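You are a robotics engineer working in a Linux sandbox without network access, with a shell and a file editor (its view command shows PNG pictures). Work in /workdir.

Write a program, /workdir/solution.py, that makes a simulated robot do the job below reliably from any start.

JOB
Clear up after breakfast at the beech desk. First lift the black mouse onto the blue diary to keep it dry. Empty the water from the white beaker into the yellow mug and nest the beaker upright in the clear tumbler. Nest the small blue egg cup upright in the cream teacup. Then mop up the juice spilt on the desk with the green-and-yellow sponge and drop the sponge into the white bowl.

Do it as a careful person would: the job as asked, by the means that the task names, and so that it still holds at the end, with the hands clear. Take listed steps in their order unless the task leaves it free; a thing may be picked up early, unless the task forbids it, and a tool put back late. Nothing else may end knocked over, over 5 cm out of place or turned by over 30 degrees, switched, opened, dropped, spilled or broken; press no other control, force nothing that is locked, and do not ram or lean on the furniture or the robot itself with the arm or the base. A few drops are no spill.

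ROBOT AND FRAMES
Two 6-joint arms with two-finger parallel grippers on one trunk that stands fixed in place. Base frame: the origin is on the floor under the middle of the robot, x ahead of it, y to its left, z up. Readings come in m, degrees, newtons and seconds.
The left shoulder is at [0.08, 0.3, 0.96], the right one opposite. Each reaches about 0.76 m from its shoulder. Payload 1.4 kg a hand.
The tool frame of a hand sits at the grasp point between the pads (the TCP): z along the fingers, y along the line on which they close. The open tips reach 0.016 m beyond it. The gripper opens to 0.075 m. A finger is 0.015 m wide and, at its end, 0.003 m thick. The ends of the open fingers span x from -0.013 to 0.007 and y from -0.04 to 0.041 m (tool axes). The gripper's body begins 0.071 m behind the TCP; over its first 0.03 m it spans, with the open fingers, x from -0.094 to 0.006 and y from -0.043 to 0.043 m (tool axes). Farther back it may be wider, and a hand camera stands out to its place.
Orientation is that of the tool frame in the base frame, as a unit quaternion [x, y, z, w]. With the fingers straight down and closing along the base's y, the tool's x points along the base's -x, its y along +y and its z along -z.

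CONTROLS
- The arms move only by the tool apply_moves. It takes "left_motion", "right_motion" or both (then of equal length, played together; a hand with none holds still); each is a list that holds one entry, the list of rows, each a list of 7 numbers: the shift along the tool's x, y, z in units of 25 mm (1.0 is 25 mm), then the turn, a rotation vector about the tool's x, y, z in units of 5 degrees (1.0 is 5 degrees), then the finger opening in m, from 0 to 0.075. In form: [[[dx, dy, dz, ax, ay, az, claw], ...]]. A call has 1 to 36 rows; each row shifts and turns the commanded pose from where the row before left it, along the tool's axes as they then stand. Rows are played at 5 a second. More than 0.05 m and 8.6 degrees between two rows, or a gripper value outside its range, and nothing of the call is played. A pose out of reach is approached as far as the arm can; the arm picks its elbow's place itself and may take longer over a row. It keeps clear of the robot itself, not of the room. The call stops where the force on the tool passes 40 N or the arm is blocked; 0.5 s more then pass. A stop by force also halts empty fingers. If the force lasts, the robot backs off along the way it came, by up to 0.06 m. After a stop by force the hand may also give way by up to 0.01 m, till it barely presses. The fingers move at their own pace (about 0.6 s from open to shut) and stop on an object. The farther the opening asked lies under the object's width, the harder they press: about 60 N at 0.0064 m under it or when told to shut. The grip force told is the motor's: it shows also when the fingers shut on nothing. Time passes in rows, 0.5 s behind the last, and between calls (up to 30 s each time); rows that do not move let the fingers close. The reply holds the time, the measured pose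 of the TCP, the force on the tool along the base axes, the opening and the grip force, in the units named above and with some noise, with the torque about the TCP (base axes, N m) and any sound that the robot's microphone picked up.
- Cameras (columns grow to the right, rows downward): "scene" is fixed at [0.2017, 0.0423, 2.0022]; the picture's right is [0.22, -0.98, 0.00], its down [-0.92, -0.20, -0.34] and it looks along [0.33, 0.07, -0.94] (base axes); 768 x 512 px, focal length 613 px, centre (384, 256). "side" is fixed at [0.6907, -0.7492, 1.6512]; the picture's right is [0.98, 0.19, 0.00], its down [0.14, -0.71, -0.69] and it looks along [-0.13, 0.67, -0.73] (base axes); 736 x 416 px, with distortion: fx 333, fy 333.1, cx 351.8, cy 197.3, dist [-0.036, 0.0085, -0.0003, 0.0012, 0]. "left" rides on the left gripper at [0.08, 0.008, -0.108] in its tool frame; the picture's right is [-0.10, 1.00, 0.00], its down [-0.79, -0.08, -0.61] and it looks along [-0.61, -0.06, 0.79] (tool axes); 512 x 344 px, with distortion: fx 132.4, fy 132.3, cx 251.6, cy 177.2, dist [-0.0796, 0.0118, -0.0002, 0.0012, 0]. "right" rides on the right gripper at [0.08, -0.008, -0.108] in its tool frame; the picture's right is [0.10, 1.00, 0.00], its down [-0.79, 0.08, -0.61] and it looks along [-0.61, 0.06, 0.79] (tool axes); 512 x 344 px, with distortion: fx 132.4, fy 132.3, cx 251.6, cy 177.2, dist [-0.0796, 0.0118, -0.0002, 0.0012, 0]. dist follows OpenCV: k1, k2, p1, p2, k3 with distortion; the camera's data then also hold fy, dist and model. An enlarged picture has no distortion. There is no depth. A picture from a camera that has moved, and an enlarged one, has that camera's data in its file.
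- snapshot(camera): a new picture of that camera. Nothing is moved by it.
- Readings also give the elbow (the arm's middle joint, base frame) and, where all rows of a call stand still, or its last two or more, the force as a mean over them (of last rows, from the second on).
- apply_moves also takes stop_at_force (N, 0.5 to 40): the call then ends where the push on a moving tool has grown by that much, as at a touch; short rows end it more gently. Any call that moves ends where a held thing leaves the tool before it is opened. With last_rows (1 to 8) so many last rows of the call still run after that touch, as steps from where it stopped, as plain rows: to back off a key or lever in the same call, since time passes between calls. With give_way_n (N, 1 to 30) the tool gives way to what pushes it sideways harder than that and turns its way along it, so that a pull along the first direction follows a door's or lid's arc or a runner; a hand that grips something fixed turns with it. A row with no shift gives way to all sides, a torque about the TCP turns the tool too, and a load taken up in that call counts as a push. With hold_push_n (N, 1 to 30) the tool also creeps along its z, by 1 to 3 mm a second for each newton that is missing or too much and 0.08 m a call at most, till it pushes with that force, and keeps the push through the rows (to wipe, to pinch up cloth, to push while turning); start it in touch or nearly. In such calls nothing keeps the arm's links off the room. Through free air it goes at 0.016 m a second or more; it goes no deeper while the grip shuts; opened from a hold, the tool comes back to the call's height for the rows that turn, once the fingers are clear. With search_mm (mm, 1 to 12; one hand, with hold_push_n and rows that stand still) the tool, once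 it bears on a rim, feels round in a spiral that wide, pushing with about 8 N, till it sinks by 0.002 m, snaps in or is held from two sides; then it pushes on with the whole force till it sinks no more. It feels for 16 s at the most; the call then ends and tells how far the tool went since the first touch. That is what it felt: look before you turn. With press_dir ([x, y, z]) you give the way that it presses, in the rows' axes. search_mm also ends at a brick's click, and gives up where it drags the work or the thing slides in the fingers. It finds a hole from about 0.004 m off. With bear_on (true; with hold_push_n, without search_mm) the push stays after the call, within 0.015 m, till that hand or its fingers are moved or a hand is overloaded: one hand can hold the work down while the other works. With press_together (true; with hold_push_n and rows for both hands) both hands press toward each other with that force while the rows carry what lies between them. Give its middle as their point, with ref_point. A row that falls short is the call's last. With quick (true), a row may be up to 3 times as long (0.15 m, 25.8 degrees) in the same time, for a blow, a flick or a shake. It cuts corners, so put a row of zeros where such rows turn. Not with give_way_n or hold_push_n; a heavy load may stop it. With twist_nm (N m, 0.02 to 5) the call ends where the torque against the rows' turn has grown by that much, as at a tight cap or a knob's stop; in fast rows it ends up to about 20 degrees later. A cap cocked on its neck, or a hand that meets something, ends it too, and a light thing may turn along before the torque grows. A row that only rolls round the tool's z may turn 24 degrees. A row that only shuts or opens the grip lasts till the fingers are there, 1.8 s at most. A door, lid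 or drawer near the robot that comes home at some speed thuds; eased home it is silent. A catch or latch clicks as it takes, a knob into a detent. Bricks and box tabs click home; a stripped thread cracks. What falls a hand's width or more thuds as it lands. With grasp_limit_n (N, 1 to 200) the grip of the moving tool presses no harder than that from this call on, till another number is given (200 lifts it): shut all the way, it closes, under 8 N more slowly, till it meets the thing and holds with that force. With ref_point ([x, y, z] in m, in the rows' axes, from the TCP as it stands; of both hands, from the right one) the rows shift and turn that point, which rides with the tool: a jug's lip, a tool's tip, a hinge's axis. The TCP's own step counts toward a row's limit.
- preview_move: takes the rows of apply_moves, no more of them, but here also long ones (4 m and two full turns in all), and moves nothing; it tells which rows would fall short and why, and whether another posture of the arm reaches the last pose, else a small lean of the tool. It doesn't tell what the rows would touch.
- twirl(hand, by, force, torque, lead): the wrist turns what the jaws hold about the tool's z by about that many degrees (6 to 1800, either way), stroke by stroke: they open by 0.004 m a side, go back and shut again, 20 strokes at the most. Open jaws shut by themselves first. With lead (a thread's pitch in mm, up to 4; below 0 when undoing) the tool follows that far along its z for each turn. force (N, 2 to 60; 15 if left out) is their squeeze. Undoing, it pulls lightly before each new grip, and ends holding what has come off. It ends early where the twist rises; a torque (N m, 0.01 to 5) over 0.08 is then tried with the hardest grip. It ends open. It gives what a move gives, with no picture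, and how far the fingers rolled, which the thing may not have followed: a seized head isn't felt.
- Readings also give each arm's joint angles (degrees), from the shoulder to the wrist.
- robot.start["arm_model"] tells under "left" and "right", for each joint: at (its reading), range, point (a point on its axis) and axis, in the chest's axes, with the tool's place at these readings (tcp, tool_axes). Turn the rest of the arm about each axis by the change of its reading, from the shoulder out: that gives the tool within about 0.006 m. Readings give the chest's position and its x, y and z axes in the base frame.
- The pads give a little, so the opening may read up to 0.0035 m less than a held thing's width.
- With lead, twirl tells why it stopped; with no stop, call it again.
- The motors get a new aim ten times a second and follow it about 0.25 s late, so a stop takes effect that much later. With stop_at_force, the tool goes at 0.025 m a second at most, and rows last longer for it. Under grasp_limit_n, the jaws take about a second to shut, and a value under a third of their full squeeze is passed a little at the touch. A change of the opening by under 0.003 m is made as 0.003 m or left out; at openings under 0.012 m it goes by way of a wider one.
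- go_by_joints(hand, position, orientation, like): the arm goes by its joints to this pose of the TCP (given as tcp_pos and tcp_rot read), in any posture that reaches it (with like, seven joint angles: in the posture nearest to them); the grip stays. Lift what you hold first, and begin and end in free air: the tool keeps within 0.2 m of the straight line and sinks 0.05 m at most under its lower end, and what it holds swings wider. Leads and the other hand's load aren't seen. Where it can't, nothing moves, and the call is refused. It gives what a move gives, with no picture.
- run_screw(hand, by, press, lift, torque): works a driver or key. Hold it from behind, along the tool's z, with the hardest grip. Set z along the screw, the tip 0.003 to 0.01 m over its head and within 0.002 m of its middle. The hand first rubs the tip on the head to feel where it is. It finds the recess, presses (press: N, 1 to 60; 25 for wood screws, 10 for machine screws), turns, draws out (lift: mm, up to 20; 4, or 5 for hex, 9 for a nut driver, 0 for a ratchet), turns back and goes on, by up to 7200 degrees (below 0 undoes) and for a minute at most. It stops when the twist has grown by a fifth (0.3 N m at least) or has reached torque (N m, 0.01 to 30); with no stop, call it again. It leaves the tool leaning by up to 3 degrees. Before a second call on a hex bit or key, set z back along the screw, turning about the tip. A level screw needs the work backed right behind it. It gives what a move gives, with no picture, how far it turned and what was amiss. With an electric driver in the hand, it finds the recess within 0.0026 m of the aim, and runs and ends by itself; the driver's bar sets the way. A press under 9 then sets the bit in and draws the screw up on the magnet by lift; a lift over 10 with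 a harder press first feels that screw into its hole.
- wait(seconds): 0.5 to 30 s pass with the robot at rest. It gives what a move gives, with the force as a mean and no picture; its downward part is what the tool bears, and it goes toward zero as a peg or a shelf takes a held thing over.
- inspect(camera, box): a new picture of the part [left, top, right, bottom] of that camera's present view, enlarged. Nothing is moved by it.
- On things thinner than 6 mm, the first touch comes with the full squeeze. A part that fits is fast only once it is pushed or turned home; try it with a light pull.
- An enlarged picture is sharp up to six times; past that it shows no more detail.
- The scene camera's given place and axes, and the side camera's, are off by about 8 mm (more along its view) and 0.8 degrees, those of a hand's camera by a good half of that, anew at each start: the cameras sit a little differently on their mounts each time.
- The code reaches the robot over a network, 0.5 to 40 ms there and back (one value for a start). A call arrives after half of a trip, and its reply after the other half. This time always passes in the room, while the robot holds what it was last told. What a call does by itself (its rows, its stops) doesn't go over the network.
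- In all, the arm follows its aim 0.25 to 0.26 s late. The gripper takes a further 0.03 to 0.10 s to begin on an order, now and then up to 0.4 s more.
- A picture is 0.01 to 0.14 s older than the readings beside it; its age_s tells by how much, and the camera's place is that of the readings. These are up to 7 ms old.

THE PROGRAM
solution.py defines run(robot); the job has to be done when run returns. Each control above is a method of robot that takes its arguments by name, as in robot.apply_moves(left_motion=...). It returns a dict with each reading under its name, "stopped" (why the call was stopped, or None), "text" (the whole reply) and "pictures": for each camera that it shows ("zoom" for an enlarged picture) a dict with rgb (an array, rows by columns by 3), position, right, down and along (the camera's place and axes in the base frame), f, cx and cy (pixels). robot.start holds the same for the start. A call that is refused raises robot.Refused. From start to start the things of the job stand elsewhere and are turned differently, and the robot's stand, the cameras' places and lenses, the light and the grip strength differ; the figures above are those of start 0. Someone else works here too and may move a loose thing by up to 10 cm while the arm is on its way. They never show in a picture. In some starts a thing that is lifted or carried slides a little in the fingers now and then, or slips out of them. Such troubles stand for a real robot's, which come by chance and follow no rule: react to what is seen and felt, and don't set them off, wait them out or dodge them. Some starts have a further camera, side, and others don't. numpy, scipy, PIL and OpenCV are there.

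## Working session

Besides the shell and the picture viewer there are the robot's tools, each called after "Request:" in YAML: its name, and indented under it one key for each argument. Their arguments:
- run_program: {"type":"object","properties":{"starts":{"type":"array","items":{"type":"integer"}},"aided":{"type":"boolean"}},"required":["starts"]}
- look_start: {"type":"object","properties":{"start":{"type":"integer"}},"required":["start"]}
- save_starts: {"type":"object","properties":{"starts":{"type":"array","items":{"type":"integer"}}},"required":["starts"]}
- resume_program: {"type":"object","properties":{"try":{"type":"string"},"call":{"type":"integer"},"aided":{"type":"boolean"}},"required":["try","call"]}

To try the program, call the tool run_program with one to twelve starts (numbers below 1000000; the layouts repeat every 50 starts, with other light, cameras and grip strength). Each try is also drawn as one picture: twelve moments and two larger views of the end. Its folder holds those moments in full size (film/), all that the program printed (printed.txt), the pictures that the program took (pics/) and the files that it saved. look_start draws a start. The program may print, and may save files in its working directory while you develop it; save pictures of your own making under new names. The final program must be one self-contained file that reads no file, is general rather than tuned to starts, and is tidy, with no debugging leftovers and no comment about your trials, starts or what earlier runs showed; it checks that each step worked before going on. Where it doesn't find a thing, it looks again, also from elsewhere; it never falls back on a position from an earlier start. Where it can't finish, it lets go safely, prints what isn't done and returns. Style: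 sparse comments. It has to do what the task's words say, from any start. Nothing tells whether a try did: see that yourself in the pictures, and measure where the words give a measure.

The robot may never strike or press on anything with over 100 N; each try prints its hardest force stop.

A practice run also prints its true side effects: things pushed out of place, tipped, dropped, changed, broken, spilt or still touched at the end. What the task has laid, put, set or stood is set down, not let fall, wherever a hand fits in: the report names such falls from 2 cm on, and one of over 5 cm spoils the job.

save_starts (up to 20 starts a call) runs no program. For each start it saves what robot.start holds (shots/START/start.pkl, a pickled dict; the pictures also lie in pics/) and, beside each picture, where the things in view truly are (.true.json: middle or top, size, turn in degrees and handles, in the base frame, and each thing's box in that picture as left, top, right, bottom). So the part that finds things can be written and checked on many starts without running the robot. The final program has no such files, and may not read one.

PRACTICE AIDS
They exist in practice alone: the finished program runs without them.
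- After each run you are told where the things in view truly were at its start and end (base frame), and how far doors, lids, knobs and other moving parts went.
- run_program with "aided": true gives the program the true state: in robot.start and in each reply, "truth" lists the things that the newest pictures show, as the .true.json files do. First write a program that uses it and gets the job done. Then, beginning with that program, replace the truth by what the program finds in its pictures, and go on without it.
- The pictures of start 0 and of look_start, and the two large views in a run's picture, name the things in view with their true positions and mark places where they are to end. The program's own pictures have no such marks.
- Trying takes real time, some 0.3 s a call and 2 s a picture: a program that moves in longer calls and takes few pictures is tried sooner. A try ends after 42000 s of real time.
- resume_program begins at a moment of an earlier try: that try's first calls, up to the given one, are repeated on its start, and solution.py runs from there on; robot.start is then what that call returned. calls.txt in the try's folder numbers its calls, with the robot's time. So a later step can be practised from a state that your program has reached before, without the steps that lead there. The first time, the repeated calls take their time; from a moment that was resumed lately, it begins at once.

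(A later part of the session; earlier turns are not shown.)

```bash
cd /workdir && sed -n 1,560p solution.py
```

```text
"""Clears the breakfast desk: mouse onto diary, water into mug, cups nested, juice mopped up."""
import contextlib
import copy
import functools
import itertools

import cv2
import numpy as np
from scipy.spatial.transform import Rotation

DESK = 0.79
UP = np.array([0.0, 0.0, 1.0])


class Trouble(Exception):
    """A step did not work out and cannot go on as planned."""


class Hopeless(Trouble):
    """A step that is not worth another try."""


def unit(v):
    v = np.asarray(v, float)
    return v / (np.linalg.norm(v, axis=-1, keepdims=True) + 1e-12)


def norm(v):
    return np.linalg.norm(v, axis=-1)


def turn(vector):
    return Rotation.from_rotvec(vector).as_matrix()


def turn_of(matrix):
    return Rotation.from_matrix(matrix).as_rotvec()


def about(axis, degrees):
    a, i, j = np.radians(degrees), (axis + 1) % 3, (axis + 2) % 3
    R = np.zeros(np.shape(a) + (3, 3))
    R[..., axis, axis] = 1
    R[..., i, i] = R[..., j, j] = np.cos(a)
    R[..., j, i], R[..., i, j] = np.sin(a), -np.sin(a)
    return R


def level(degrees):
    a = np.radians(degrees)
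    return np.stack([np.cos(a), np.sin(a), 0 * a], -1)


def bearing(v):
    return float(np.degrees(np.arctan2(v[1], v[0])))


def wrap(degrees, period=360):
    return (degrees + period / 2) % period - period / 2


def ramp(x, low, high):
    return np.clip((x - low) / (high - low), 0, 1)


def grid(*axes):
    return [a.ravel() for a in np.meshgrid(*axes, indexing="ij")]


# ---------------------------------------------------------------- the things

def lathe(profile, n=72):
    ring = level(np.arange(n) * 360 / n)
    return np.concatenate([ring * r + UP * z for r, z in profile])


def slab(length, width, low, high, corner=0.0):
    arcs = [level(np.linspace(a, a + 90, 5)) * corner
            + np.sign(level(a + 45.0)) * [length / 2 - corner, width / 2 - corner, 0]
            for a in (0, 90, 180, 270)]
    edge = np.concatenate([np.r_[arc, np.linspace(arc[-1], after[0], 12)[1:-1]]
                           for arc, after in zip(arcs, arcs[1:] + arcs[:1])])
    return np.concatenate([edge + UP * z for z in (low, high)])


def pebble(length, width, middle, half_height):
    a = np.radians(np.linspace(-60, 88, 17))
    return lathe(zip(np.cos(a), middle + half_height * np.sin(a))) * [length / 2, width / 2, 1]


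def lying(name):
    """The foot and the axes of a cup that lies along x, with its middle over the origin."""
    (foot, _), *_, (rim, height) = sorted((point for part in PROFILES[name] for point in part), key=lambda p: p[1])
    return np.array([-height / 2, 0, foot]), about(1, 90 - np.degrees((rim - foot) / height))


def with_toppled(table):
    """A table by name, in which a toppled cup has the entry of the upright one."""
    return {**table, **{toppled: table[name] for toppled, name in TOPPLED.items()}}


def fingertip(side):
    levels = [(0.016, -0.002, 0.0018), (0.015, -0.006, 0.0025), (0.012, -0.0102, 0.0032), (0.006, -0.0165, 0.0042),
              (0.0, -0.021, 0.0052), (-0.008, -0.027, 0.007)]
    return np.array([point for z, far, thick in levels
                     for point in ([0.0045, 0, z], [0.0045, side * thick, z], [far, 0, z])])


PROFILES = {
    "beaker": [[(0.0268, 0.0), (0.0278, 0.003), (0.0322, 0.089), (0.0315, 0.09)]],
    "mug": [[(0.0355, 0.0), (0.0385, 0.006), (0.0395, 0.094), (0.0383, 0.095)]],
    "tumbler": [[(0.034, 0.0), (0.0398, 0.092)]],
    "egg cup": [[(0.012, 0.024), (0.018, 0.03), (0.0228, 0.04), (0.0248, 0.061), (0.0244, 0.062)],
                [(0.0208, 0.0), (0.02, 0.003), (0.0093, 0.012)]],
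    "teacup": [[(0.0222, 0.0), (0.0315, 0.012), (0.0398, 0.028), (0.0424, 0.045), (0.0438, 0.061), (0.0428, 0.062)]],
    "bowl": [[(0.036, 0.0), (0.053, 0.016), (0.0655, 0.035), (0.0728, 0.052), (0.075, 0.067), (0.0738, 0.068)]],
}
PIECES = {name: [lathe(p) for p in parts] for name, parts in PROFILES.items()}
PIECES["mouse"] = [pebble(0.112, 0.065, 0.02, 0.019)]
PIECES["diary"] = [slab(0.21, 0.0992, 0.0, 0.02, 0.001)]
PIECES["sponge"] = [slab(0.093, 0.063, 0.0, 0.032, 0.007)]
TOPPLED = {"toppled " + name: name for name in ("beaker", "egg cup")}
PIECES.update({toppled: [piece @ lying(name)[1].T + lying(name)[0] for piece in PIECES[name]]
               for toppled, name in TOPPLED.items()})
PIECES["spot"] = [np.zeros((1, 3))]
PIECES["finger-"], PIECES["finger+"] = [fingertip(-1)], [fingertip(1)]
TUMBLER_RIM = 0.0385
WALL = 0.003
HANDLE = {"mug": 0.078, "teacup": 0.07}
HUE = with_toppled({"beaker": "white", "mug": "yellow", "tumbler": None, "egg cup": "blue", "teacup": "white",
                    "bowl": "white", "mouse": "black", "diary": "blue", "sponge": "green", "finger-": "black",
                    "finger+": "black"})
COLOUR = with_toppled({**HUE, "mug": "yellow cup", "egg cup": "blue cup", "sponge": "foam"})


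class Thing:
    """A thing's pose: the middle of its foot, and its axes."""

    def __init__(self, name, p, R=None):
        self.name = name
        self.p = np.array(p, float)
        self.R = np.eye(3) if R is None else np.array(R)
        self.height = max(piece[:, 2].max() for piece in PIECES[name])
        self.radius = max(norm(piece[:, :2]).max() for piece in PIECES[name])
        self.handle = None

    @property
    def yaw(self):
        return bearing(self.R[:, 0])

    @property
    def top(self):
        return self.p + self.R[:, 2] * self.height

    def pieces(self):
        return [piece @ self.R.T + self.p for piece in PIECES[self.name]]

    def handle_piece(self):
        if self.handle is None:
            return []
        corners = [[x, y, z] for x in (0.03, HANDLE[self.name]) for y in (-0.007, 0.007)
                   for z in (0.015, self.height - 0.005)]
        return [corners @ about(2, self.handle).T + self.p]

    def moved(self, p=None, R=None, handle=True):
        twin = Thing(self.name, self.p if p is None else p, self.R if R is None else R)
        twin.handle = self.handle if handle else None
        return twin

    def as_cup(self):
        """A toppled cup by its own foot and axes; any other thing as it is."""
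        if self.name not in TOPPLED:
            return self
        p, R = lying(TOPPLED[self.name])
        return Thing(TOPPLED[self.name], self.p + self.R @ p, self.R @ R)


def outside(*excess):
    """Distance from a block, given how far a point lies beyond each pair of its faces."""
    excess = np.stack(np.broadcast_arrays(*excess))
    return np.sqrt(np.sum(np.maximum(excess, 0) ** 2, 0)) + np.minimum(excess.max(0), 0)


def gap(thing, points, hollow=False):
    """How far the points are from a thing on the desk."""
    thing = thing.as_cup()
    x, y, z = np.moveaxis((points - thing.p) @ thing.R, -1, 0)
    above = z - thing.height
    if thing.name not in PROFILES:
        a, b = PIECES[thing.name][0].max(0)[:2]
        if thing.name != "mouse":
            return outside(np.abs(x) - a, np.abs(y) - b, above)
        half = np.array([a, b, thing.height / 2])
        scaled = np.stack([x, y, np.maximum(z - half[2], 0)], -1) / half
        return norm(scaled) * (norm(scaled) - 1) / (norm(scaled / half) + 1e-9)
    radii, heights = np.array(PROFILES[thing.name][0]).T
    beyond = np.hypot(x, y) - (thing.radius if thing.name == "egg cup" else np.interp(z, heights, radii))
    distance = outside(np.abs(beyond + WALL / 2) - WALL / 2 if hollow else beyond, np.maximum(above, -z))
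    if thing.handle is not None:
        x, y, _ = np.moveaxis((points - thing.p) @ about(2, thing.handle), -1, 0)
        reach = (HANDLE[thing.name] - thing.radius) / 2
        handle = outside(np.abs(x - thing.radius - reach) - reach, np.abs(y) - 0.007, above + 0.005)
        distance = np.minimum(distance, handle)
    return distance


# ---------------------------------------------------------------- pictures

class View:
    """An undistorted picture with its camera, and how much each pixel looks like each colour."""

    def __init__(self, picture):
        self.raw = picture["rgb"].astype(np.float32)
        self.size = np.array(self.raw.shape[1::-1])
        self.f = float(picture["f"])
        self.centre = np.array([picture["cx"], picture["cy"]], float) - 0.5
        self.p = np.array(picture["position"], float)
        self.R = Rotation.from_matrix(np.array([picture[k] for k in ("right", "down", "along")]).T).as_matrix()
        self.hidden = np.zeros(self.raw.shape[:2], np.float32)

    def rgb(self):
        return cv2.GaussianBlur(self.raw, (0, 0), 0.7)

    def like(self):
        return colours(self.rgb)

    def tint(self):
        return np.log((self.rgb[..., 0] + 4) / (self.rgb[..., 2] + 4))

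    def project(self, points):
        c = (points - self.p) @ self.R
        return c[..., :2] / np.maximum(c[..., 2:], 1e-3) * self.f + self.centre

    def depth(self, points):
        return (points - self.p) @ self.R[:, 2]

    def rays(self, uv):
        xy = (np.asarray(uv, float) - self.centre) / self.f
        return np.concatenate([xy, np.ones_like(xy[..., :1])], -1) @ self.R.T

    def on_plane(self, uv, z):
        rays = self.rays(uv)
        return self.p + rays * (z - self.p[2]) / rays[..., 2:]

    def within(self, uv, margin=0):
        return np.all((uv >= margin) & (uv <= self.size - 1 - margin), -1)

    def shift(self, by, rotation, pivot):
        self.p = pivot + rotation @ (self.p - pivot) + by
        self.R = rotation @ self.R


def sample(image, uv, outside=None):
    flat = np.ascontiguousarray(uv.reshape(-1, uv.shape[-2], 2) if uv.ndim > 2 else uv[None], np.float32)
    border = cv2.BORDER_REPLICATE if outside is None else cv2.BORDER_CONSTANT
    got = cv2.remap(image, flat, None, cv2.INTER_LINEAR, borderMode=border, borderValue=outside or 0)
    return got.reshape(uv.shape[:-1] + image.shape[2:])


def disc(radius):
    return cv2.getStructuringElement(cv2.MORPH_ELLIPSE, (2 * radius + 1, 2 * radius + 1))


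def colours(rgb):
    hue, sat, val = cv2.split(cv2.cvtColor(rgb / 255, cv2.COLOR_RGB2HSV))

    def band(low, high, soft):
        return ramp(hue, low - soft, low) * ramp(hue, high + soft, high)

    like = {
        "wood": band(22, 37, 5) * ramp(sat, 0.3, 0.42) * ramp(val, 0.1, 0.18),
        "yellow": band(45, 65, 5) * ramp(sat, 0.35, 0.55) * ramp(val, 0.08, 0.15),
        "blue": band(210, 245, 12) * ramp(sat, 0.25, 0.42) * ramp(val, 0.08, 0.16),
        "green": band(95, 170, 20) * ramp(sat, 0.22, 0.4) * ramp(val, 0.04, 0.09),
        "white": ramp(sat, 0.42, 0.28) * ramp(val, 0.14, 0.24),
    }
    like["foam"] = np.maximum(like["green"], like["yellow"])
    like["yellow cup"] = np.maximum(like["yellow"], 0.5 * like["white"])
    like["blue cup"] = np.maximum(like["blue"], 0.5 * like["white"])
    like["black"] = ramp(val, 0.36, 0.22) * np.maximum(ramp(sat, 0.5, 0.35), ramp(val, 0.16, 0.1))
    return {k: v.astype(np.float32) for k, v in like.items()}


def hull_of(view, points):
    points = points[view.depth(points) > 0.01]
    if len(points) < 6:
        return None
    uv = view.project(points)
    order = cv2.convexHull(uv.astype(np.float32), returnPoints=False)[:, 0]
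    return (points[order], uv[order]) if len(order) > 2 else None


def paint(view, mask, points):
    hull = hull_of(view, points)
    if hull:
        cv2.fillConvexPoly(mask, np.round(np.clip(hull[1], -8000, 8000) * 4).astype(np.int32), 1, shift=2)


def outline(view, thing, spacing=5.0):
    """Points on a thing's silhouette within the picture, with their outward normals there."""
    thing = thing.as_cup()
    hulls = [h for h in (hull_of(view, piece) for piece in thing.pieces()) if h]
    points, normals = [np.zeros((0, 3))], [np.zeros((0, 2))]
    for k, (X, uv) in enumerate(hulls):
        side = np.roll(uv, -1, 0) - uv
        along = np.r_[0, np.cumsum(norm(side))]
        at = np.arange(0.5, along[-1], max(along[-1] / 600, spacing))
        i = np.searchsorted(along, at) - 1
        t = (at - along[i]) / (along[i + 1] - along[i])
        A, B = X[i], np.roll(X, -1, 0)[i]
        t = (t * view.depth(A) / (t * view.depth(A) + (1 - t) * view.depth(B)))[:, None]
        P = A * (1 - t) + B * t
        keep = view.within(view.project(P), 4) & (view.depth(P) > 0.03)
        if thing.name.startswith("finger"):
            keep &= P[:, 2] > -0.007
        if len(hulls) == 2:
            other = hulls[1 - k][1].astype(np.float32)
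            keep &= np.array([cv2.pointPolygonTest(other, tuple(u), True) < -3 for u in view.project(P).tolist()], bool)
            height = (P - thing.p) @ thing.R[:, 2]
            keep &= np.abs(height - 0.02) > 0.0095
        points.append(P[keep])
        normals.append(unit(side[i][keep][:, ::-1] * [1, -1]))
    return np.concatenate(points), np.concatenate(normals)


def clear_outlines(view, things, only=None):
    """The outlines without what nearer things or the robot hide."""
    mask = view.hidden.copy()
    found = {}
    for thing in sorted(things, key=lambda t: (t.name == "diary", norm((t.p + t.top) / 2 - view.p))):
        for piece in thing.handle_piece():
            paint(view, mask, piece)
        P, n = outline(view, thing) if only in (None, thing.name) else ((), ())
        if len(P):
            uv = view.project(P)
            free = sample(mask, np.stack([uv - 3 * n, uv + 4 * n])).max(0) < 0.5
            if free.sum() > 7:
                found[thing.name] = P[free], n[free]
        if thing.name != "tumbler":
            for piece in thing.pieces():
                paint(view, mask, piece)
    return found


def edge_offsets(view, uv, normals, colour, reach):
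    """How far along each normal the thing's edge lies, and how plain it is."""
    step = max(1.0, reach / 16)
    s = np.arange(-np.ceil(reach / step) - 4, np.ceil(reach / step) + 5) * step
    line = uv[:, None] + normals[:, None] * s[None, :, None]
    sideways = normals[:, None, ::-1] * [1, -1]
    rgb = sum(sample(view.rgb, line + sideways * k) for k in (-1.5, 0, 1.5)) / 3
    change = norm(rgb[:, 2:] - rgb[:, :-2]) / (0.25 * norm(rgb[:, 2:] + rgb[:, :-2]) + 40)
    like = sample(view.like[colour], line)
    inner = (like[:, :-8] + like[:, 1:-7] + like[:, 2:-6]) / 3
    outer = (like[:, 8:] + like[:, 7:-1] + like[:, 6:-2]) / 3
    middle = change[:, 3:-3]
    peak = (middle >= change[:, 2:-4]) & (middle >= change[:, 4:-2])
    plain = np.minimum(middle / 0.2, 1) * (0.25 + 0.75 * inner) * (1 - 0.6 * outer) * peak
    best = np.argmax(plain * np.exp(-0.7 * (s[4:-4] / reach) ** 2) * (1 + 0.2 * middle), 1)
    i = np.arange(len(uv))
    a, b, c = change[i, best + 2], change[i, best + 3], change[i, best + 4]
    fine = np.clip(0.5 * (a - c) / np.minimum(a - 2 * b + c, -1e-6), -0.5, 0.5)
    return s[best + 4] + fine * step, plain[i, best]


def slopes(view, points, normals):
    """Change of the picture place along the normal for a shift of each point."""
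    c = (points - view.p) @ view.R
    g = np.c_[normals, -np.sum(normals * c[:, :2], 1) / c[:, 2]] * view.f / c[:, 2:]
    return g @ view.R.T


def tumbler_lines(view, thing):
    """Points on the glass's dark rim, with their normals in the picture."""
    ring = level(np.arange(0, 360, 4.0))
    P = thing.top + ring * TUMBLER_RIM - UP * 0.0008
    uv = view.project(P)
    n = unit((view.project(P + np.cross(UP, ring) * 0.001) - uv)[:, ::-1] * [1, -1])
    keep = view.within(uv, 4) & (view.depth(P) > 0.03)
    if keep.any():
        keep &= sample(view.hidden, uv) < 0.5
    return P[keep], n[keep]


def line_offsets(view, uv, normals, width, reach):
    """How far along each normal a thin line lies, dark or glinting, and how plain it is."""
    half = int(np.clip(round(0.5 * width + 1.5), 2, 8))
    s = np.arange(-np.ceil(reach) - half - 1, np.ceil(reach) + half + 2)
    line = uv[:, None] + normals[:, None] * s[None, :, None]
    sideways = normals[:, None, ::-1] * [1, -1]
    rgb = sum(sample(view.rgb, line + sideways * k) for k in (-1.5, 0, 1.5)) / 3
    before, here, after = rgb[:, :-2 * half], rgb[:, half:-half], rgb[:, 2 * half:]
    ridge = np.sum((here - before) * (here - after), -1)
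    ridge = np.sqrt(np.maximum(ridge, 0)) / (0.25 * norm(before + after) + 40)
    ridge = cv2.GaussianBlur(ridge, (5, 1), 0.3 * half)
    peak = (ridge[:, 1:-1] >= ridge[:, :-2]) & (ridge[:, 1:-1] >= ridge[:, 2:])
    at = s[half + 1:-half - 1]
    best = np.argmax(ridge[:, 1:-1] * peak * np.exp(-0.7 * (at / reach) ** 2), 1)
    i = np.arange(len(uv))
    a, b, c = ridge[i, best], ridge[i, best + 1], ridge[i, best + 2]
    fine = np.clip(0.5 * (a - c) / np.minimum(a - 2 * b + c, -1e-6), -0.5, 0.5)
    return at[best] + fine, np.minimum(b / 0.2, 1) * peak[i, best]


def measure(view, things, reach, only=None):
    """For each thing in sight: outline points, their slopes, edge offsets and plainness."""
    found = {}
    for name, (P, n) in clear_outlines(view, things, only).items():
        if name != "tumbler":
            found[name] = (P, slopes(view, P, n), *edge_offsets(view, view.project(P), n, COLOUR[name], reach))
    for thing in things:
        from_above = view.p[2] > thing.top[2] + 0.3 * norm((view.p - thing.p)[:2])
        if thing.name == "tumbler" and only in (None, "tumbler") and from_above:
            P, n = tumbler_lines(view, thing)
            if len(P) > 7:
                width = 0.0025 * view.f / view.depth(thing.top)
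                found[thing.name] = (P, slopes(view, P, n), *line_offsets(view, view.project(P), n, width, reach))
    return found


def search(view, things, camera, pivot):
    """The shift and turn of the view that best lays the things on their colours."""
    groups = []
    for name, (P, n) in clear_outlines(view, things).items():
        if COLOUR[name]:
            pick = np.linspace(0, len(P) - 1, min(len(P), 36)).astype(int)
            pixel = (n[pick] @ view.R[:, :2].T) * (view.depth(P[pick]) / view.f)[:, None]
            groups.append((COLOUR[name], P[pick], pixel, min(len(P) / 40, 1.0)))
    best = np.zeros(6)
    if not groups:
        return best
    random = np.random.default_rng(0)
    inverse, spread, middle = np.linalg.inv(camera), camera * 1.5, best
    for blur, count in ((7, 1500), (5, 700), (4, 500), (3, 400), (2, 400), (1.5, 300)):
        tries = np.r_[[best, np.zeros(6)], random.multivariate_normal(middle, spread, count)]
        rotations = turn(tries[:, 3:]) @ view.R
        places = pivot + turn(tries[:, 3:]) @ (view.p - pivot) + tries[:, :3]
        score = -0.012 * np.sum(tries @ inverse * tries, 1)
        maps = {c: cv2.GaussianBlur(view.like[c], (0, 0), blur) for c in {g[0] for g in groups}}
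        for colour, P, pixel, weight in groups:
            c = (np.r_[P - pixel * (blur + 1), P + pixel * (blur + 1)] - places[:, None]) @ rotations
            like = sample(maps[colour], c[..., :2] / np.maximum(c[..., 2:], 1e-3) * view.f + view.centre)
            score += weight * (like[:, :len(P)] - like[:, len(P):]).mean(1)
        elite = tries[np.argsort(-score)[:30]]
        best, middle = elite[0], elite[:10].mean(0)
        spread = np.cov(elite.T) + camera * 0.004
    return best


def fit(view, things, loose, camera=None, pivot=None, reaches=(9, 7, 5, 4, 3, 3), start=None, only=None):
    """Moves the view and the things till the outlines lie on the edges.

    loose gives, by name, how far a thing may shift and turn (six spreads); camera is the covariance of
    the view's shift and turn about pivot. Returns each thing's share of matched outline and the
    covariance that is left for the view.
    """
    free = [t for t in things if t.name in loose]
    size = 6 + 6 * len(free)
    prior = np.zeros((size, size))
    prior[:6, :6] = np.eye(6) * 1e12 if camera is None else np.linalg.inv(camera)
    for k, thing in enumerate(free):
        block = slice(6 + 6 * k, 12 + 6 * k)
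        prior[block, block] = np.diag(1 / (np.array(loose[thing.name]) + 1e-6) ** 2)
    pivot = view.p.copy() if pivot is None else np.array(pivot)
    gone, normal, share = np.zeros(size), prior, {}
    if start is not None:
        gone[:6] = start
        view.shift(start[:3], turn(start[3:]), pivot)
        pivot = pivot + start[:3]
    for reach in reaches:
        blocks = []
        for name, (P, g, offset, plain) in measure(view, things, reach, only).items():
            J = np.zeros((len(P), size))
            J[:, :6] = -np.c_[g, np.cross(P - pivot, g)]
            for k, thing in enumerate(free):
                if thing.name == name:
                    J[:, 6 + 6 * k:12 + 6 * k] = np.c_[g, np.cross(P - thing.p, g)]
            spread = np.hypot(0.7, 0.0005 * norm(g))
            blocks.append((name, J, offset, plain, spread))
        step, share = np.zeros(size), {}
        for soften in (1.0, 0.6, 0.4, 0.3):
            normal, pull = prior.copy(), -prior @ gone
            for name, J, offset, plain, spread in blocks:
                miss = offset - J @ step
                trust = plain / (1 + (miss / np.maximum(soften * reach * 0.6, 1.3 * spread)) ** 2) ** 2
                w = trust * min(1, 25 / len(J)) / np.maximum(spread, 0.15 * reach) ** 2
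                normal += J.T @ (J * w[:, None])
                pull += J.T @ (w * offset)
                share[name] = (float(np.mean((np.abs(miss) < 2 * spread) & (plain > 0.2))), len(J))
            step = np.linalg.solve(normal, pull)
        gone += step
        view.shift(step[:3], turn(step[3:6]), pivot)
        pivot = pivot + step[:3]
        for k, thing in enumerate(free):
            thing.p = thing.p + step[6 + 6 * k:9 + 6 * k]
            thing.R = turn(step[9 + 6 * k:12 + 6 * k]) @ thing.R
    return share, np.linalg.inv(normal)[:6, :6]


def agreement(view, things, only=None):
    """For each thing in sight: the share of its outline that lies on an edge of its colour, and the outline's size."""
    found = {}
    for name, (P, g, offset, plain) in measure(view, things, 4, only).items():
        near = np.abs(offset) < 2 * np.hypot(0.7, 0.0005 * norm(g))
        found[name] = float(np.mean(near * ramp(plain, 0.08, 0.35))), len(P)
    return found


# ---------------------------------------------------------------- the arm's geometry

DOWN = np.diag([-1.0, 1.0, -1.0])
OPEN = 0.075
NO = 1000.0


def tool(heading, pitch, bank=0.0):
    """Tool axes: fingers leaning by pitch toward heading, the closing line tilted by bank."""
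    heading, pitch, bank = np.broadcast_arrays(heading, pitch, bank)
    return about(2, heading) @ about(0, bank) @ about(1, -pitch) @ DOWN


class Chain:
    """Closed-form kinematics. Joints: heading, shoulder, elbow, wrist pitch, wrist yaw, roll."""

    def __init__(self, start, hand):
        model = start["arm_model"][hand]
        point = np.array(model["point"]) + start["chest position"]
        axis = unit(model["axis"])
        R = Rotation.from_matrix(np.array(model["tool_axes"]).T).as_matrix()
        tcp = np.array(model["tcp"]) + start["chest position"]
        wrist = point[6] + axis[6] * ((point[5] - point[6]) @ axis[6])
        self.base = point[0] * [1, 1, 0]
        self.wrist = R.T @ (wrist - tcp)
        flat = about(2, -bearing(wrist - self.base))
        shoulder, elbow, hinge, wrist = ((np.array([point[1], point[3], point[4], wrist]) - self.base) @ flat.T)[:, ::2]
        self.shoulder = shoulder
        self.upper, self.fore, self.neck = norm(elbow - shoulder), norm(hinge - elbow), norm(wrist - hinge)
        z = flat @ R[:, 2]
        now = np.cumsum(np.array(model["at"])[[1, 3, 4]])
        self.zero = now + [bearing(elbow - shoulder), bearing(hinge - elbow), bearing([-z[2], z[0]])]
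        limits = np.array(model["range"], float)[[0, 1, 3, 4, 5, 6]]
        limits[0], limits[1, 0] = (-80, 80), -45
        limits[4] -= limits[4].mean()
        self.low, self.high = limits.T

    def forward(self, q):
        """TCP, tool axes, and the joints' places and axes."""
        q = np.asarray(q, float)
        angle = np.radians(self.zero - np.cumsum(q[..., 1:4], -1))[..., None]
        out = level(q[..., 0])
        side = np.cross(UP, out)
        shoulder = self.base + out * self.shoulder[0] + UP * self.shoulder[1]
        elbow = shoulder + self.upper * (out * np.cos(angle[..., 0, :]) + UP * np.sin(angle[..., 0, :]))
        hinge = elbow + self.fore * (out * np.cos(angle[..., 1, :]) + UP * np.sin(angle[..., 1, :]))
        neck = out * np.sin(angle[..., 2, :]) - UP * np.cos(angle[..., 2, :])
        wrist = hinge + self.neck * neck
        R = (about(2, q[..., 0]) @ about(1, -np.degrees(angle[..., 2, 0])) @ about(0, q[..., 4])
```

```bash
cd /workdir && sed -n 561,1100p solution.py
```

```text
             @ DOWN @ about(2, q[..., 5]))
        places = np.stack([self.base + 0 * out, shoulder, elbow, hinge, wrist, wrist], -2)
        axes = np.stack([UP + 0 * out, side, side, side, np.cross(neck, side), R[..., 2]], -2)
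        return wrist - R @ self.wrist, R, places, axes

    def inverse(self, p, R):
        """Joints for a pose, and how many degrees they keep from their ends (below zero: out of reach)."""
        wrist = p + R @ self.wrist - self.base
        heading = np.degrees(np.arctan2(wrist[..., 1], wrist[..., 0]))
        local = about(2, -heading) @ R
        pitch = np.arctan2(local[..., 0, 2], -local[..., 2, 2])
        yaw = np.degrees(np.arcsin(np.clip(local[..., 1, 2], -1, 1)))
        roll = np.degrees(np.arctan2(local[..., 1, 0], local[..., 1, 1]))
        x = norm(wrist[..., :2]) - self.neck * np.sin(pitch) - self.shoulder[0]
        z = wrist[..., 2] + self.neck * np.cos(pitch) - self.shoulder[1]
        span = np.hypot(x, z)
        bend = np.arccos(np.clip((span ** 2 - self.upper ** 2 - self.fore ** 2) / (2 * self.upper * self.fore), -1, 1))
        # A straight elbow may fold the wrong way.
        bend = np.maximum(bend, np.radians(15))
        upper = np.arctan2(z, x) + np.arctan2(self.fore * np.sin(bend), self.upper + self.fore * np.cos(bend))
        sums = self.zero - np.degrees(np.stack([upper, upper - bend, pitch], -1))
        q = np.concatenate([heading[..., None], np.diff(sums, axis=-1, prepend=0), yaw[..., None], roll[..., None]], -1)
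        spare = np.minimum(q - self.low, self.high - q).min(-1)
        return q, np.minimum(spare, (self.upper + self.fore - 0.011 - span) * 215)


@functools.lru_cache(64)
def hand_points(width, camera_side):
    """Balls (x, y, z, radius) that fill the hand, in tool axes, and how many of them are the fingers'."""
    fingers, rest = [], []
    for side in (-1, 1):
        for z, far, thick in ((0.0145, -0.008, 0.003), (0.008, -0.015, 0.004), (0.0, -0.022, 0.005),
                              (-0.01, -0.029, 0.008), (-0.022, -0.038, 0.012), (-0.034, -0.05, 0.018),
                              (-0.046, -0.066, 0.024)):
            r = thick / 2
            across = np.linspace(0.006 - r, far + r, 3 if z > -0.03 else 4)
            fingers += [[x, side * (width / 2 + r), z, r] for x in across]
        rest += [[x, side * (width / 2 + y), -0.062, 0.01] for x in np.linspace(-0.085, -0.003, 6)
                 for y in (0.008, 0.022)]
    rest += [[x, y, -0.086, 0.015] for x in np.linspace(-0.08, -0.008, 4) for y in (-0.029, 0, 0.029)]
    rest += [[-0.044, 0, z, 0.031] for z in (-0.115, -0.14)] + [[-0.044, 0, -0.175, 0.042], [-0.083, 0, -0.113, 0.022]]
    rest += [[x, camera_side * 0.008 * (x + 0.044) / 0.13, -0.12, 0.008] for x in np.linspace(-0.005, 0.07, 6)]
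    rest += [[0.087, camera_side * 0.009, -0.118, 0.018]]
    return np.array(fingers + rest), len(fingers)


def hand_blocks(width):
    """Convex blocks that cover what the hand hides from its own camera."""
    blocks = [np.array([[x, y, z] for x in (-0.094, 0.008) for y in (-0.07, 0.07) for z in (-0.056, -0.1)])]
    for side in (-1, 1):
        levels = ((0.017, -0.011, 0.004), (0.0, -0.025, 0.007), (-0.06, -0.09, 0.032))
        blocks.append(np.array([[x, side * (width / 2 + y), z] for z, far, thick in levels
                                for x in (far, 0.007) for y in (-0.001, thick)]))
    return blocks


def tool_view(picture, p, R):
    """A hand camera's picture with the camera's place in tool axes."""
    view = View(picture)
    view.p, view.R = R.T @ (view.p - p), R.T @ view.R
    return view


def mount_error(view, width):
    """Where the hand camera sits against its given place, from the fingertips in its picture."""
    fingers = [Thing("finger" + sign, [0, float(sign + "0.5") * width, 0]) for sign in "-+"]
    given = view.p.copy()
    spread = np.diag(np.r_[[0.004] * 3, [0.004] * 3] ** 2)
    start = search(view, fingers, spread, np.zeros(3))
    share, _ = fit(view, fingers, {}, spread, np.zeros(3), start=start)
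    return view.p - given, min(share.get(f.name, (0, 0))[0] for f in fingers)


# ---------------------------------------------------------------- the desk from above

AREA = np.array([[0.9, 0.84, DESK], [0.36, -0.84, DESK]])
PIXEL = 0.001
NAMES = ("diary", "bowl", "teacup", "mug", "tumbler", "beaker", "egg cup", "mouse", "sponge")
CUPS = NAMES[1:7]
CLUTTER_HEIGHT = 0.04
FAR = 0.85


def flattened(view, lift):
    """A view redrawn as if its camera looked straight down on the desk."""
    place = view.p + UP * lift
    f = (place[2] - DESK) / PIXEL
    size = tuple(np.round((AREA[0] - AREA[1])[1::-1] / PIXEL).astype(int))
    centre = (AREA[0] - place)[1::-1] / PIXEL
    rays = view.R.T @ np.array([[0, -1, centre[1]], [-1, 0, centre[0]], [0, 0, -f]])
    warp = np.array([[view.f, 0, view.centre[0]], [0, view.f, view.centre[1]], [0, 0, 1]]) @ rays
    shown = cv2.blur(np.pad(1 - view.hidden[3:-3, 3:-3], 3), (5, 5))
    rgb, shown = (cv2.warpPerspective(image, warp, size, flags=cv2.INTER_LINEAR | cv2.WARP_INVERSE_MAP)
                  for image in (view.raw, shown))
    ahead = rays[2, 0] * np.arange(size[0]) + rays[2, 1] * np.arange(size[1])[:, None] + rays[2, 2] > 0
    picture = dict(rgb=rgb, f=f, cx=centre[0] + 0.5, cy=centre[1] + 0.5, position=place,
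                   right=[0, -1, 0], down=[-1, 0, 0], along=[0, 0, -1])
    return picture, (shown * ahead).astype(np.float32)


def plan_view(views, lift=0.0):
    """Views from one place joined into one that looks straight down; later ones lie on top of the first."""
    joined, shown = flattened(views[0], lift)
    for view in views[1:]:
        picture, weight = flattened(view, lift)
        if weight.sum() > 100:
            rgb, weight = picture["rgb"], weight[..., None]
            gain = (joined["rgb"] * weight).sum((0, 1)) / (rgb * weight).sum((0, 1))
            joined["rgb"] += (np.minimum(rgb * gain, 255) - joined["rgb"]) * weight
    view = View(joined)
    view.hidden[shown < 0.5] = 1
    return view


def peaks(score, count, apart):
    score, found = score.copy(), []
    for _ in range(count):
        _, value, _, at = cv2.minMaxLoc(score)
        found.append((value, at))
        cv2.circle(score, at, apart, -1, -1)
    return found


def round_patch(rim, weights):
    """Points of the desk within the circle that goes round a rim, and how much of the rim keeps to a circle."""
    rows = np.c_[2 * rim[:, :2], np.ones(len(rim)), norm(rim[:, :2]) ** 2] * weights[:, None]
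    middle = np.r_[np.linalg.lstsq(rows[:, :3], rows[:, 3], rcond=None)[0][:2], DESK]
    radii = norm(rim - middle)
    usual, large = np.percentile(radii[weights > 0.5], (50, 90))
    points = middle + np.array(grid(*[np.arange(-0.06, 0.061, 0.003)] * 2, [0])).T
    return points[norm(points - middle) < large + 0.003], np.mean(weights * ramp(np.abs(radii - usual), 0.007, 0.004))


class Finder:
    """Looks for things in a plan view."""

    STEP = 2

    def __init__(self, view):
        self.view = view
        small = self.shrink(view.rgb)
        dx, dy = (cv2.Sobel(small, -1, *order) / 4 / (0.5 * norm(small)[..., None] + 40) for order in ((1, 0), (0, 1)))
        strength = (dx * dx + dy * dy).sum(-1) + 0.07 ** 2
        self.edges = (dx * dx - dy * dy).sum(-1) / strength, 2 * (dx * dy).sum(-1) / strength
        self.like = {name: self.shrink(like * (1 - view.hidden)) for name, like in view.like.items()}

    def shrink(self, image):
        return cv2.resize(image, None, fx=1 / self.STEP, fy=1 / self.STEP, interpolation=cv2.INTER_AREA)

    def grid(self, z, extent):
        pixel = self.STEP * (self.view.p[2] - z) / self.view.f
        n = int(extent / pixel) + 1
        down, right = np.mgrid[-n:n + 1, -n:n + 1].astype(np.float32) * pixel
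        return -down, -right

    def mean(self, image, kernel):
        return cv2.filter2D(image, -1, kernel.astype(np.float32) / kernel.sum(), borderType=cv2.BORDER_CONSTANT)

    def place(self, at, z, foot):
        return self.view.on_plane((np.array(at) + 0.5) * self.STEP - 0.5, z) * [1, 1, 0] + UP * foot

    def cups(self, name, foot):
        cup = Thing(name, UP * foot)
        x, y = self.grid(cup.top[2], cup.radius + 0.02)
        r = np.hypot(x, y) + 1e-6
        ring = np.exp(-0.5 * ((r - cup.radius + 0.001) / 0.0015) ** 2)
        kernels = (y * y - x * x) / r ** 2, 2 * x * y / r ** 2
        score = sum(cv2.filter2D(e, -1, (ring * k / ring.sum()).astype(np.float32))
                    for e, k in zip(self.edges, kernels))
        if name != "tumbler":
            score *= ramp(self.mean(self.like["white"], r < cup.radius - 0.003), 0.0, 0.4)
        if name in ("mug", "egg cup"):
            coloured = ramp(self.mean(self.like[HUE[name]], r < cup.radius + 0.015), -0.01, 0.05)
            # Seen from right above, a cup shows none of its colour.
            score *= np.maximum(coloured, 0.7 * ramp(score, 0.72, 0.84))
        return [(value, Thing(name, self.place(at, cup.top[2], foot)))
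                for value, at in peaks(score, 5, 12) if value > 0.12]

    def blocks(self, name, foot):
        half = PIECES[name][0].max(0)
        z = foot + half[2] * (1 if name in ("diary", "sponge") else 0.5)
        x, y = self.grid(z, norm(half[:2]) + 0.01)
        scores, yaws = [], np.arange(0, 180, 7.5 if name == "diary" else 15)
        for yaw in yaws:
            c, s, _ = level(yaw)
            a, b = np.abs(c * x + s * y), np.abs(c * y - s * x)
            inner, outer = ((np.hypot if name == "mouse" else np.maximum)(a / (half[0] + m), b / (half[1] + m)) < 1
                            for m in (0, 0.009))
            kernel = inner / inner.sum() - (outer & ~inner) / (outer & ~inner).sum()
            scores.append(cv2.filter2D(self.like[HUE[name]], -1, kernel.astype(np.float32)))
        best = np.argmax(scores, 0)
        return [(value, Thing(name, self.place(at, z, foot), about(2, yaws[best[at[::-1]]] + flip)))
                for value, at in peaks(np.max(scores, 0), 8 if name in TOPPLED else 3, 25) if value > 0.2
                for flip in ((0, 180) if name in TOPPLED else (0,))]

    def tries(self, name, foot=DESK):
        return (self.cups if name in CUPS else self.blocks)(name, foot)

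    def confirm(self, rough, others):
        """Fits a thing to the picture, from other starts too if need be: how well it lies there, and the thing."""
        loose, best = {rough.name: [0.01, 0.01, 0, 0, 0, 0 if rough.name in CUPS else 0.2]}, (0.0, rough)
        for skew, wide in ((0, ()), (0, (22, 15)), (-12, (15,)), (12, (15,))):
            thing = rough.moved(R=about(2, skew) @ rough.R)
            fit(self.view, [thing, *others], loose, reaches=(*wide, 9, 6, 4, 3), only=thing.name)
            share, size = agreement(self.view, [thing, *others], thing.name).get(thing.name, (0, 0))
            best = max(best, (share * min(1, size / 20), thing), key=lambda pair: pair[0])
            if best[0] > 0.9 or rough.name in CUPS:
                break
        return best

    def likeliest(self, tries, others, before, least):
        best = least, None
        for value, rough in tries:
            if all(gap(other, rough.p + UP * 0.01) > 0.012 for other in others):
                share, thing = self.confirm(rough, others)
                stayed = before is not None and norm(before.p - thing.p) < 0.01
                score = share + 0.3 * value + 0.15 * stayed - 0.3 * ramp(thing.p[0], 0.75, 0.82)
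                best = max(best, (score, thing), key=lambda pair: pair[0])
        return best

    def find(self, name, others, to_beat, before, at_first=None):
        """The likeliest place of a thing on the desk, apart from the others.

        A cup may have fallen over, but not where the scene held other things at first.
        """
        score, thing = self.likeliest([pair for pair in self.tries(name) if pair[0] > to_beat], others, before, 0.62)
        if at_first and score < 1.1 and name in TOPPLED.values():
            tries = [pair for pair in self.tries("toppled " + name) if pair[0] > 0.35 and at_first.is_open(pair[1].p)]
            thing = self.likeliest(tries, others, None, max(score + 0.03, 1.0 if to_beat else 0.85))[1] or thing
        return thing

    def guest(self, name, host):
        """How plainly the thing stands on or in its host, and the thing there."""
        for value, thing in self.tries(name, host.p[2] + FLOOR[host.name]) if host else ():
            x, y, _ = np.abs((thing.p - host.p) @ host.R)
            if host.name == "diary":
                inside = x < 0.08 and y < 0.035
            else:
                inside = np.hypot(x, y) < host.radius - 0.6 * thing.radius
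            if inside and value > 0.3:
                return value, thing
        return 0.0, None

    def handle(self, cup, things):
        angles = np.arange(0, 360, 4.0)
        points = cup.p + level(angles)[:, None] * (cup.radius + np.linspace(0.008, 0.022, 5))[:, None]
        bodies = self.covered([thing.moved(handle=False) for thing in things], 2)
        like = self.view.like[HUE[cup.name]] * (1 - bodies) + 0.25 * bodies
        score = sum(sample(like, self.view.project(points + UP * cup.height * part)).mean(1)
                    for part in (0.4, 0.6, 0.8))
        beside = np.maximum(np.roll(score, 6), np.roll(score, -6))
        return float(angles[np.argmax(score + np.roll(score, 1) + np.roll(score, -1) - 2 * beside)])

    def covered(self, things, margin):
        mask = np.zeros_like(self.view.hidden)
        for thing in things:
            for piece in thing.pieces() + thing.handle_piece():
                paint(self.view, mask, piece)
        return cv2.dilate(mask, disc(margin))

    def height_error(self, things):
        """By how much the camera is higher than given, from the sizes of the things."""
        rows = []
        for name, (P, g, offset, plain) in measure(self.view, things, 4).items():
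            if name in ("diary", "bowl", "teacup", "mug", "beaker"):
                lever = np.sum(g * (P - P.mean(0)) * [1, 1, 0], 1)
                shifts = np.c_[g[:, :2]] * np.sqrt(plain)[:, None]
                both = np.c_[lever, offset] * np.sqrt(plain)[:, None]
                rows.append(both - shifts @ np.linalg.lstsq(shifts, both, rcond=None)[0])
        lever, offset = np.concatenate(rows + [[[100.0, 0.0]]]).T
        return -float(lever @ offset / (lever @ lever)) * (self.view.p[2] - DESK)

    def wood_begins(self, points, way):
        """How much lighter and more wooden the picture gets across the points, in a level direction."""
        wood = self.view.like["wood"] * np.log(self.view.rgb[..., 1] + 20)
        inside, beyond = (sample(wood, self.view.project(points + way * d)) for d in (0.002, -0.002))
        return inside - beyond

    def desk_edge(self):
        """The desk's front right corner, as far as it is in view, and the level direction onto the desk."""
        heading, x = grid(np.arange(-10, 10, 0.25), np.arange(AREA[1, 0], 0.62, 0.001))
        middle, inward, left = np.c_[x, 0 * x, DESK + 0 * x], level(heading), level(heading + 90)
        points = middle[:, None] + left[:, None] * np.linspace(-0.55, 0.6, 24)[:, None]
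        k = np.argmax(self.wood_begins(points, inward[:, None]).mean(1))
        corners = middle[k] + left[k] * np.arange(AREA[1, 1], -0.5, 0.001)[:, None]
        points = corners[:, None] + inward[k] * np.linspace(0.01, 0.35, 24)[:, None]
        plain = np.percentile(self.wood_begins(points, left[k]), 35, axis=1)
        return corners[np.argmax(plain * (plain > 0.1))], inward[k]

    def ground(self):
        down, right = np.indices(self.view.hidden.shape, sparse=True)
        return np.dstack(np.broadcast_arrays(AREA[0, 0] - down * PIXEL, AREA[0, 1] - right * PIXEL, DESK))

    def on_desk(self, edge, margin):
        return self.ground @ edge[1] > edge[0] @ edge[1] + margin

    def wooden(self, edge):
        left = np.cross(UP, edge[1])
        return (self.view.like["wood"] > 0.3) & (self.ground @ left > edge[0] @ left)

    def desk_points(self, mask):
        return self.ground[::3, ::3][mask[::3, ::3] > 0]

    def clutter(self, things, edge):
        """Distance from whatever else stands on the desk."""
        other = ~self.wooden(edge) & (self.covered(things, 9) < 0.5) & self.on_desk(edge, 0.03)
        other = cv2.morphologyEx((other & (self.view.hidden < 0.5)).astype(np.uint8), cv2.MORPH_OPEN, disc(5))
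        return cv2.distanceTransform(1 - other, cv2.DIST_L2, 5) * PIXEL

    def bare(self, things, edge):
        """Where the desk's own top is seen."""
        bare = self.wooden(edge) & (self.covered(things, 3) < 0.5) & self.on_desk(edge, 0.002)
        bare = cv2.morphologyEx((bare & (self.view.hidden < 0.5)).astype(np.uint8), cv2.MORPH_CLOSE, disc(2))
        return cv2.erode(bare, disc(3)).astype(np.float32)

    def puddle(self, things, edge):
        """The roundish patch that is more orange than the wood and has a sharp rim: how plain it is, and its points."""
        bare, tint = self.bare(things, edge), cv2.GaussianBlur(self.view.tint, (0, 0), 1.2)
        r = np.hypot(*self.grid(DESK, 0.06))
        x, y, _ = np.moveaxis(self.shrink(self.ground), -1, 0)
        score = -1.0 * ((x > 0.76) | (np.abs(y) > 0.7))
        for sign, zone in ((1, r < 0.036), (-1, (r > 0.044) & (r < 0.058))):
            share = self.mean(self.shrink(bare), zone)
            score += sign * self.mean(self.shrink(tint * bare), zone) / (share + 0.001) - (share < 0.3)
        best = 0.0, None
        for value, at in peaks(score, 80, 15):
            middle = self.place(at, DESK, DESK)
            spokes = middle + level(np.arange(0, 360, 6.0))[:, None] * np.arange(0.022, 0.072, 0.001)[:, None]
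            along, seen = (sample(image, self.view.project(spokes), 0) for image in (tint, bare))
            fall = (along[:, :-5] - along[:, 5:]) * (seen[:, :-5] * seen[:, 5:] > 0.9)
            sharp = ramp(fall.max(1) - np.maximum(np.median(fall, 1), 0), 0.03, 0.06)
            if np.mean(sharp > 0.5) > 0.3 and value > 0:
                points, share = round_patch(spokes[np.arange(len(spokes)), fall.argmax(1) + 5], sharp)
                best = max(best, (share * ramp(value, 0.0, 0.03), points), key=lambda pair: pair[0])
        return best

    def wet(self, things, edge):
        """Points of the desk by thin lines that are grey or cross the wood's grain, as a liquid's rim does."""
        bare, stroke = self.bare(things, edge), np.ones((1, 7), np.uint8)
        light = cv2.GaussianBlur(np.log(self.view.raw[..., 1] + 4), (3, 0), 0.5, sigmaY=1.1)
        cues = (cv2.morphologyEx(light, cv2.MORPH_CLOSE, stroke) - cv2.morphologyEx(light, cv2.MORPH_OPEN, stroke),
                cv2.morphologyEx(cv2.GaussianBlur(self.view.tint, (0, 0), 0.7), cv2.MORPH_BLACKHAT, disc(5)))
        plain = sum(cue * bare / max(np.percentile(cue[bare > 0], 80), 0.009) for cue in cues)
        rims = cv2.dilate((cv2.GaussianBlur(plain, (0, 0), 1) > 4.7).astype(np.uint8), disc(4))
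        return self.desk_points(rims)

    def splash(self, things, edge, source):
        """Points of the largest group of grey patches, as water makes on the wood, near a source."""
        grey = cv2.morphologyEx(cv2.GaussianBlur(self.view.tint, (0, 0), 1.0), cv2.MORPH_BLACKHAT, disc(20)) > 0.1
        grey &= (self.bare(things, edge) > 0) & self.on_desk(edge, 0.015) & (norm(self.ground - source) < 0.25)
        grey = cv2.morphologyEx(grey.astype(np.uint8), cv2.MORPH_OPEN, disc(3))
        _, groups = cv2.connectedComponents(cv2.dilate(grey, disc(20)))
        return self.desk_points(grey * (groups == np.bincount(groups[grey > 0], minlength=1).argmax()))


class Scene:
    """What stands where."""

    def __init__(self):
        self.things = {}
        self.hosts = {}
        self.edge = self.clutter = None

    def without(self, name):
        rest = copy.copy(self)
        rest.things = {other: thing for other, thing in self.things.items() if other != name}
        return rest

    def adding(self, thing):
        more = copy.copy(self)
        more.things = {**self.things, thing.name: thing}
        return more

    def clutter_gap(self, points):
        cells = np.clip(np.round((AREA[0] - points)[..., :2] / PIXEL), 0, np.array(self.clutter.shape) - 1).astype(int)
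        return outside(self.clutter[cells[..., 0], cells[..., 1]] - PIXEL, points[..., 2] - DESK - CLUTTER_HEIGHT)

    def is_open(self, p):
        return (p - self.edge[0]) @ self.edge[1] > 0 and self.clutter_gap(p) > 0.02

    def gaps(self, points, skip=(), hollow=()):
        """How far the points are from everything but the desk top."""
        least = np.minimum(self.clutter_gap(points), FAR - points[..., 0])
        for name, thing in self.things.items():
            if name not in skip:
                near = norm(points - thing.p) < thing.radius + thing.height + 0.06
                if near.any():
                    least[near] = np.minimum(least[near], gap(thing, points[near], name in hollow))
        return least

    def desk_gaps(self, points):
        return outside(points[..., 2] - DESK, (self.edge[0] - points) @ self.edge[1])


# ---------------------------------------------------------------- moving a hand

PLAY = np.array([0.24, 0.72, 0.38, 0.3, 0.28, 0.22])
STRETCH_RATE = 0.5
SAFE_SLIDE = with_toppled({"mouse": 0.014, "beaker": 0.011, "egg cup": 0.011, "sponge": 0.018})
WIDE_BOX, FINGER_BOX = [60, 0, 450, 262], [165, 130, 345, 250]


class Offsets:
    """Kalman filter of how far the hands truly lie from their readings, in the overhead picture's frame.

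    The state holds that frame's own shift, turn and stretch, and for each arm the joints' offsets,
    their sag, the tool's offset and a rest that holds only near the last look.
    """

    FRAME = [0.015, 0.015, 0.001, 0.012, 0.003, 0.003, 0.002]
    JOINTS = [0.5, 1.4, 1.6, 2.0, 1.2, 1.4]
    SAG = [1.5, 1.5, 0.4]
    TOOL = [0.0015] * 3 + [0.006] * 3
    REST = [0.002] * 3 + [0.01] * 3

    def __init__(self):
        spreads = np.array(self.FRAME + 2 * (self.JOINTS + self.SAG + self.TOOL + self.REST))
        self.mean, self.cov = 0 * spreads, np.diag(spreads ** 2)
        self.last = {}

    def block(self, hand):
        first = 7 if hand.name == "left" else 28
        return np.r_[:7, first:first + 21]

    def features(self, hand, q):
        p, R, places, axes = hand.chain.forward(q)
        joints = np.radians(np.concatenate([np.cross(axes, p[..., None, :] - places), axes], -1)).swapaxes(-1, -2)
        H = np.zeros(joints.shape[:-1] + (28,))
        x, y = p[..., 0] - 0.6, p[..., 1]
        H[..., :3, :3] = np.eye(3)
        H[..., 0, 3], H[..., 1, 3], H[..., 5, 3] = -y, x, 1
        H[..., 0, 4], H[..., 1, 5], H[..., 0, 6], H[..., 1, 6] = x, y, y, x
        H[..., 7:13] = joints
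        lever = norm((places[..., 4, :] - hand.chain.base)[..., :2]) - 0.45
        load = np.stack([lever, lever, norm(R[..., :2, 2]) - 0.6], -1)
        H[..., 13:16] = joints[..., 1:4] * load[..., None, :]
        H[..., :3, 16:19] = H[..., 3:, 19:22] = R
        H[..., 22:] = np.eye(6)
        return H

    def at(self, hand, q):
        return self.features(hand, q) @ self.mean[self.block(hand)]

    def fade(self, hand, q):
        """Forgets the rest as the arm goes elsewhere. Returns the covariance of the offset there."""
        block = self.block(hand)
        keep, rest = 0.8 * np.exp(-norm(q - self.last.get(hand.name, q)) / 25), block[-6:]
        self.last[hand.name] = q
        self.mean[rest] *= keep
        self.cov[rest] *= keep
        self.cov[:, rest] *= keep
        self.cov[rest, rest] += (1 - keep ** 2) * np.square(self.REST)
        H = self.features(hand, q)
        return H @ self.cov[np.ix_(block, block)] @ H.T

    def learn(self, hand, q, change, left):
        block, H = self.block(hand), self.features(hand, q)
        before = H @ self.cov[np.ix_(block, block)] @ H.T
        gain = self.cov[:, block] @ H.T @ np.linalg.inv(before)
        self.mean += gain @ change
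        self.cov += gain @ (left - before) @ gain.T


def between(a, b, t):
    """Poses on the straight way from a to b."""
    t = np.asarray(t)[..., None]
    return a[0] + t * (b[0] - a[0]), a[1] @ turn(t * turn_of(a[1].T @ b[1]))


def way_length(a, b):
    """Length of the way between two poses, a turn counted by the arc of the hand's edge."""
    return float(max(norm(b[0] - a[0]), 0.3 * norm(turn_of(a[1].T @ b[1]))))


def listed(p, R):
    """The shape of an array of poses, and their places and axes as plain lists."""
    shape = np.broadcast_shapes(p.shape[:-1], R.shape[:-2])
    return shape, np.broadcast_to(p, shape + (3,)).reshape(-1, 3), np.broadcast_to(R, shape + (3, 3)).reshape(-1, 3, 3)


def surface_points(name):
    if name in PROFILES:
        profile = [point for part in PROFILES[name] for point in part]
        radii, heights = np.array(sorted(profile, key=lambda point: point[1])).T
        z = np.linspace(0, heights.max(), 7)
        return lathe(zip(np.interp(z, heights, radii), z), 12)
    points = np.concatenate(PIECES[name])
    return points[np.linspace(0, len(points) - 1, 67).astype(int)]


class Hand:
    """One arm. Its poses are true ones, as far as the looks have shown, not the motors' readings.

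    aim holds the commanded joints, rest where friction leaves them, and bias what the readings show beyond that.
    """

    def __init__(self, robot, name, offsets):
        self.robot, self.name, self.offsets = robot, name, offsets
        self.side = 1 if name == "left" else -1
        self.chain = Chain(robot.start, name)
        self.reading = robot.start
        self.opening = min(self.width, OPEN)
        self.mount = self.held = self.held_width = self.first_held = None
        self.restart()

    def restart(self):
        self.aim = self.rest = self.q
        self.bias, self.gain = np.zeros(6), 1.0

    @property
    def width(self):
        return float(self.reading[self.name + "_width"])

    @property
    def read(self):
        place, quaternion = self.reading[self.name + "_tcp_pos"], self.reading[self.name + "_tcp_rot"]
        return np.array(place), Rotation.from_quat(quaternion).as_matrix()

    @property
    def q(self):
        return self.chain.inverse(*self.read)[0]

    @property
    def pose(self):
        (p, R), offset = self.read, self.offsets.at(self, self.q)
        return p + offset[:3], turn(offset[3:]) @ R

    def carried(self, pose=None):
        p, R = pose or self.pose
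        return self.held.moved(p + R @ self.held.p, R @ self.held.R)

    def carried_at(self, pose):
        thing = self.carried(pose)
        return thing.p, thing.R

    def has_slid(self):
        """Whether the held thing has slid so far toward the fingertips that the hold is unsafe."""
        first, now = (held.p @ held.R[:, 2] for held in (self.first_held, self.held))
        return first - now > SAFE_SLIDE[self.held.name]
```

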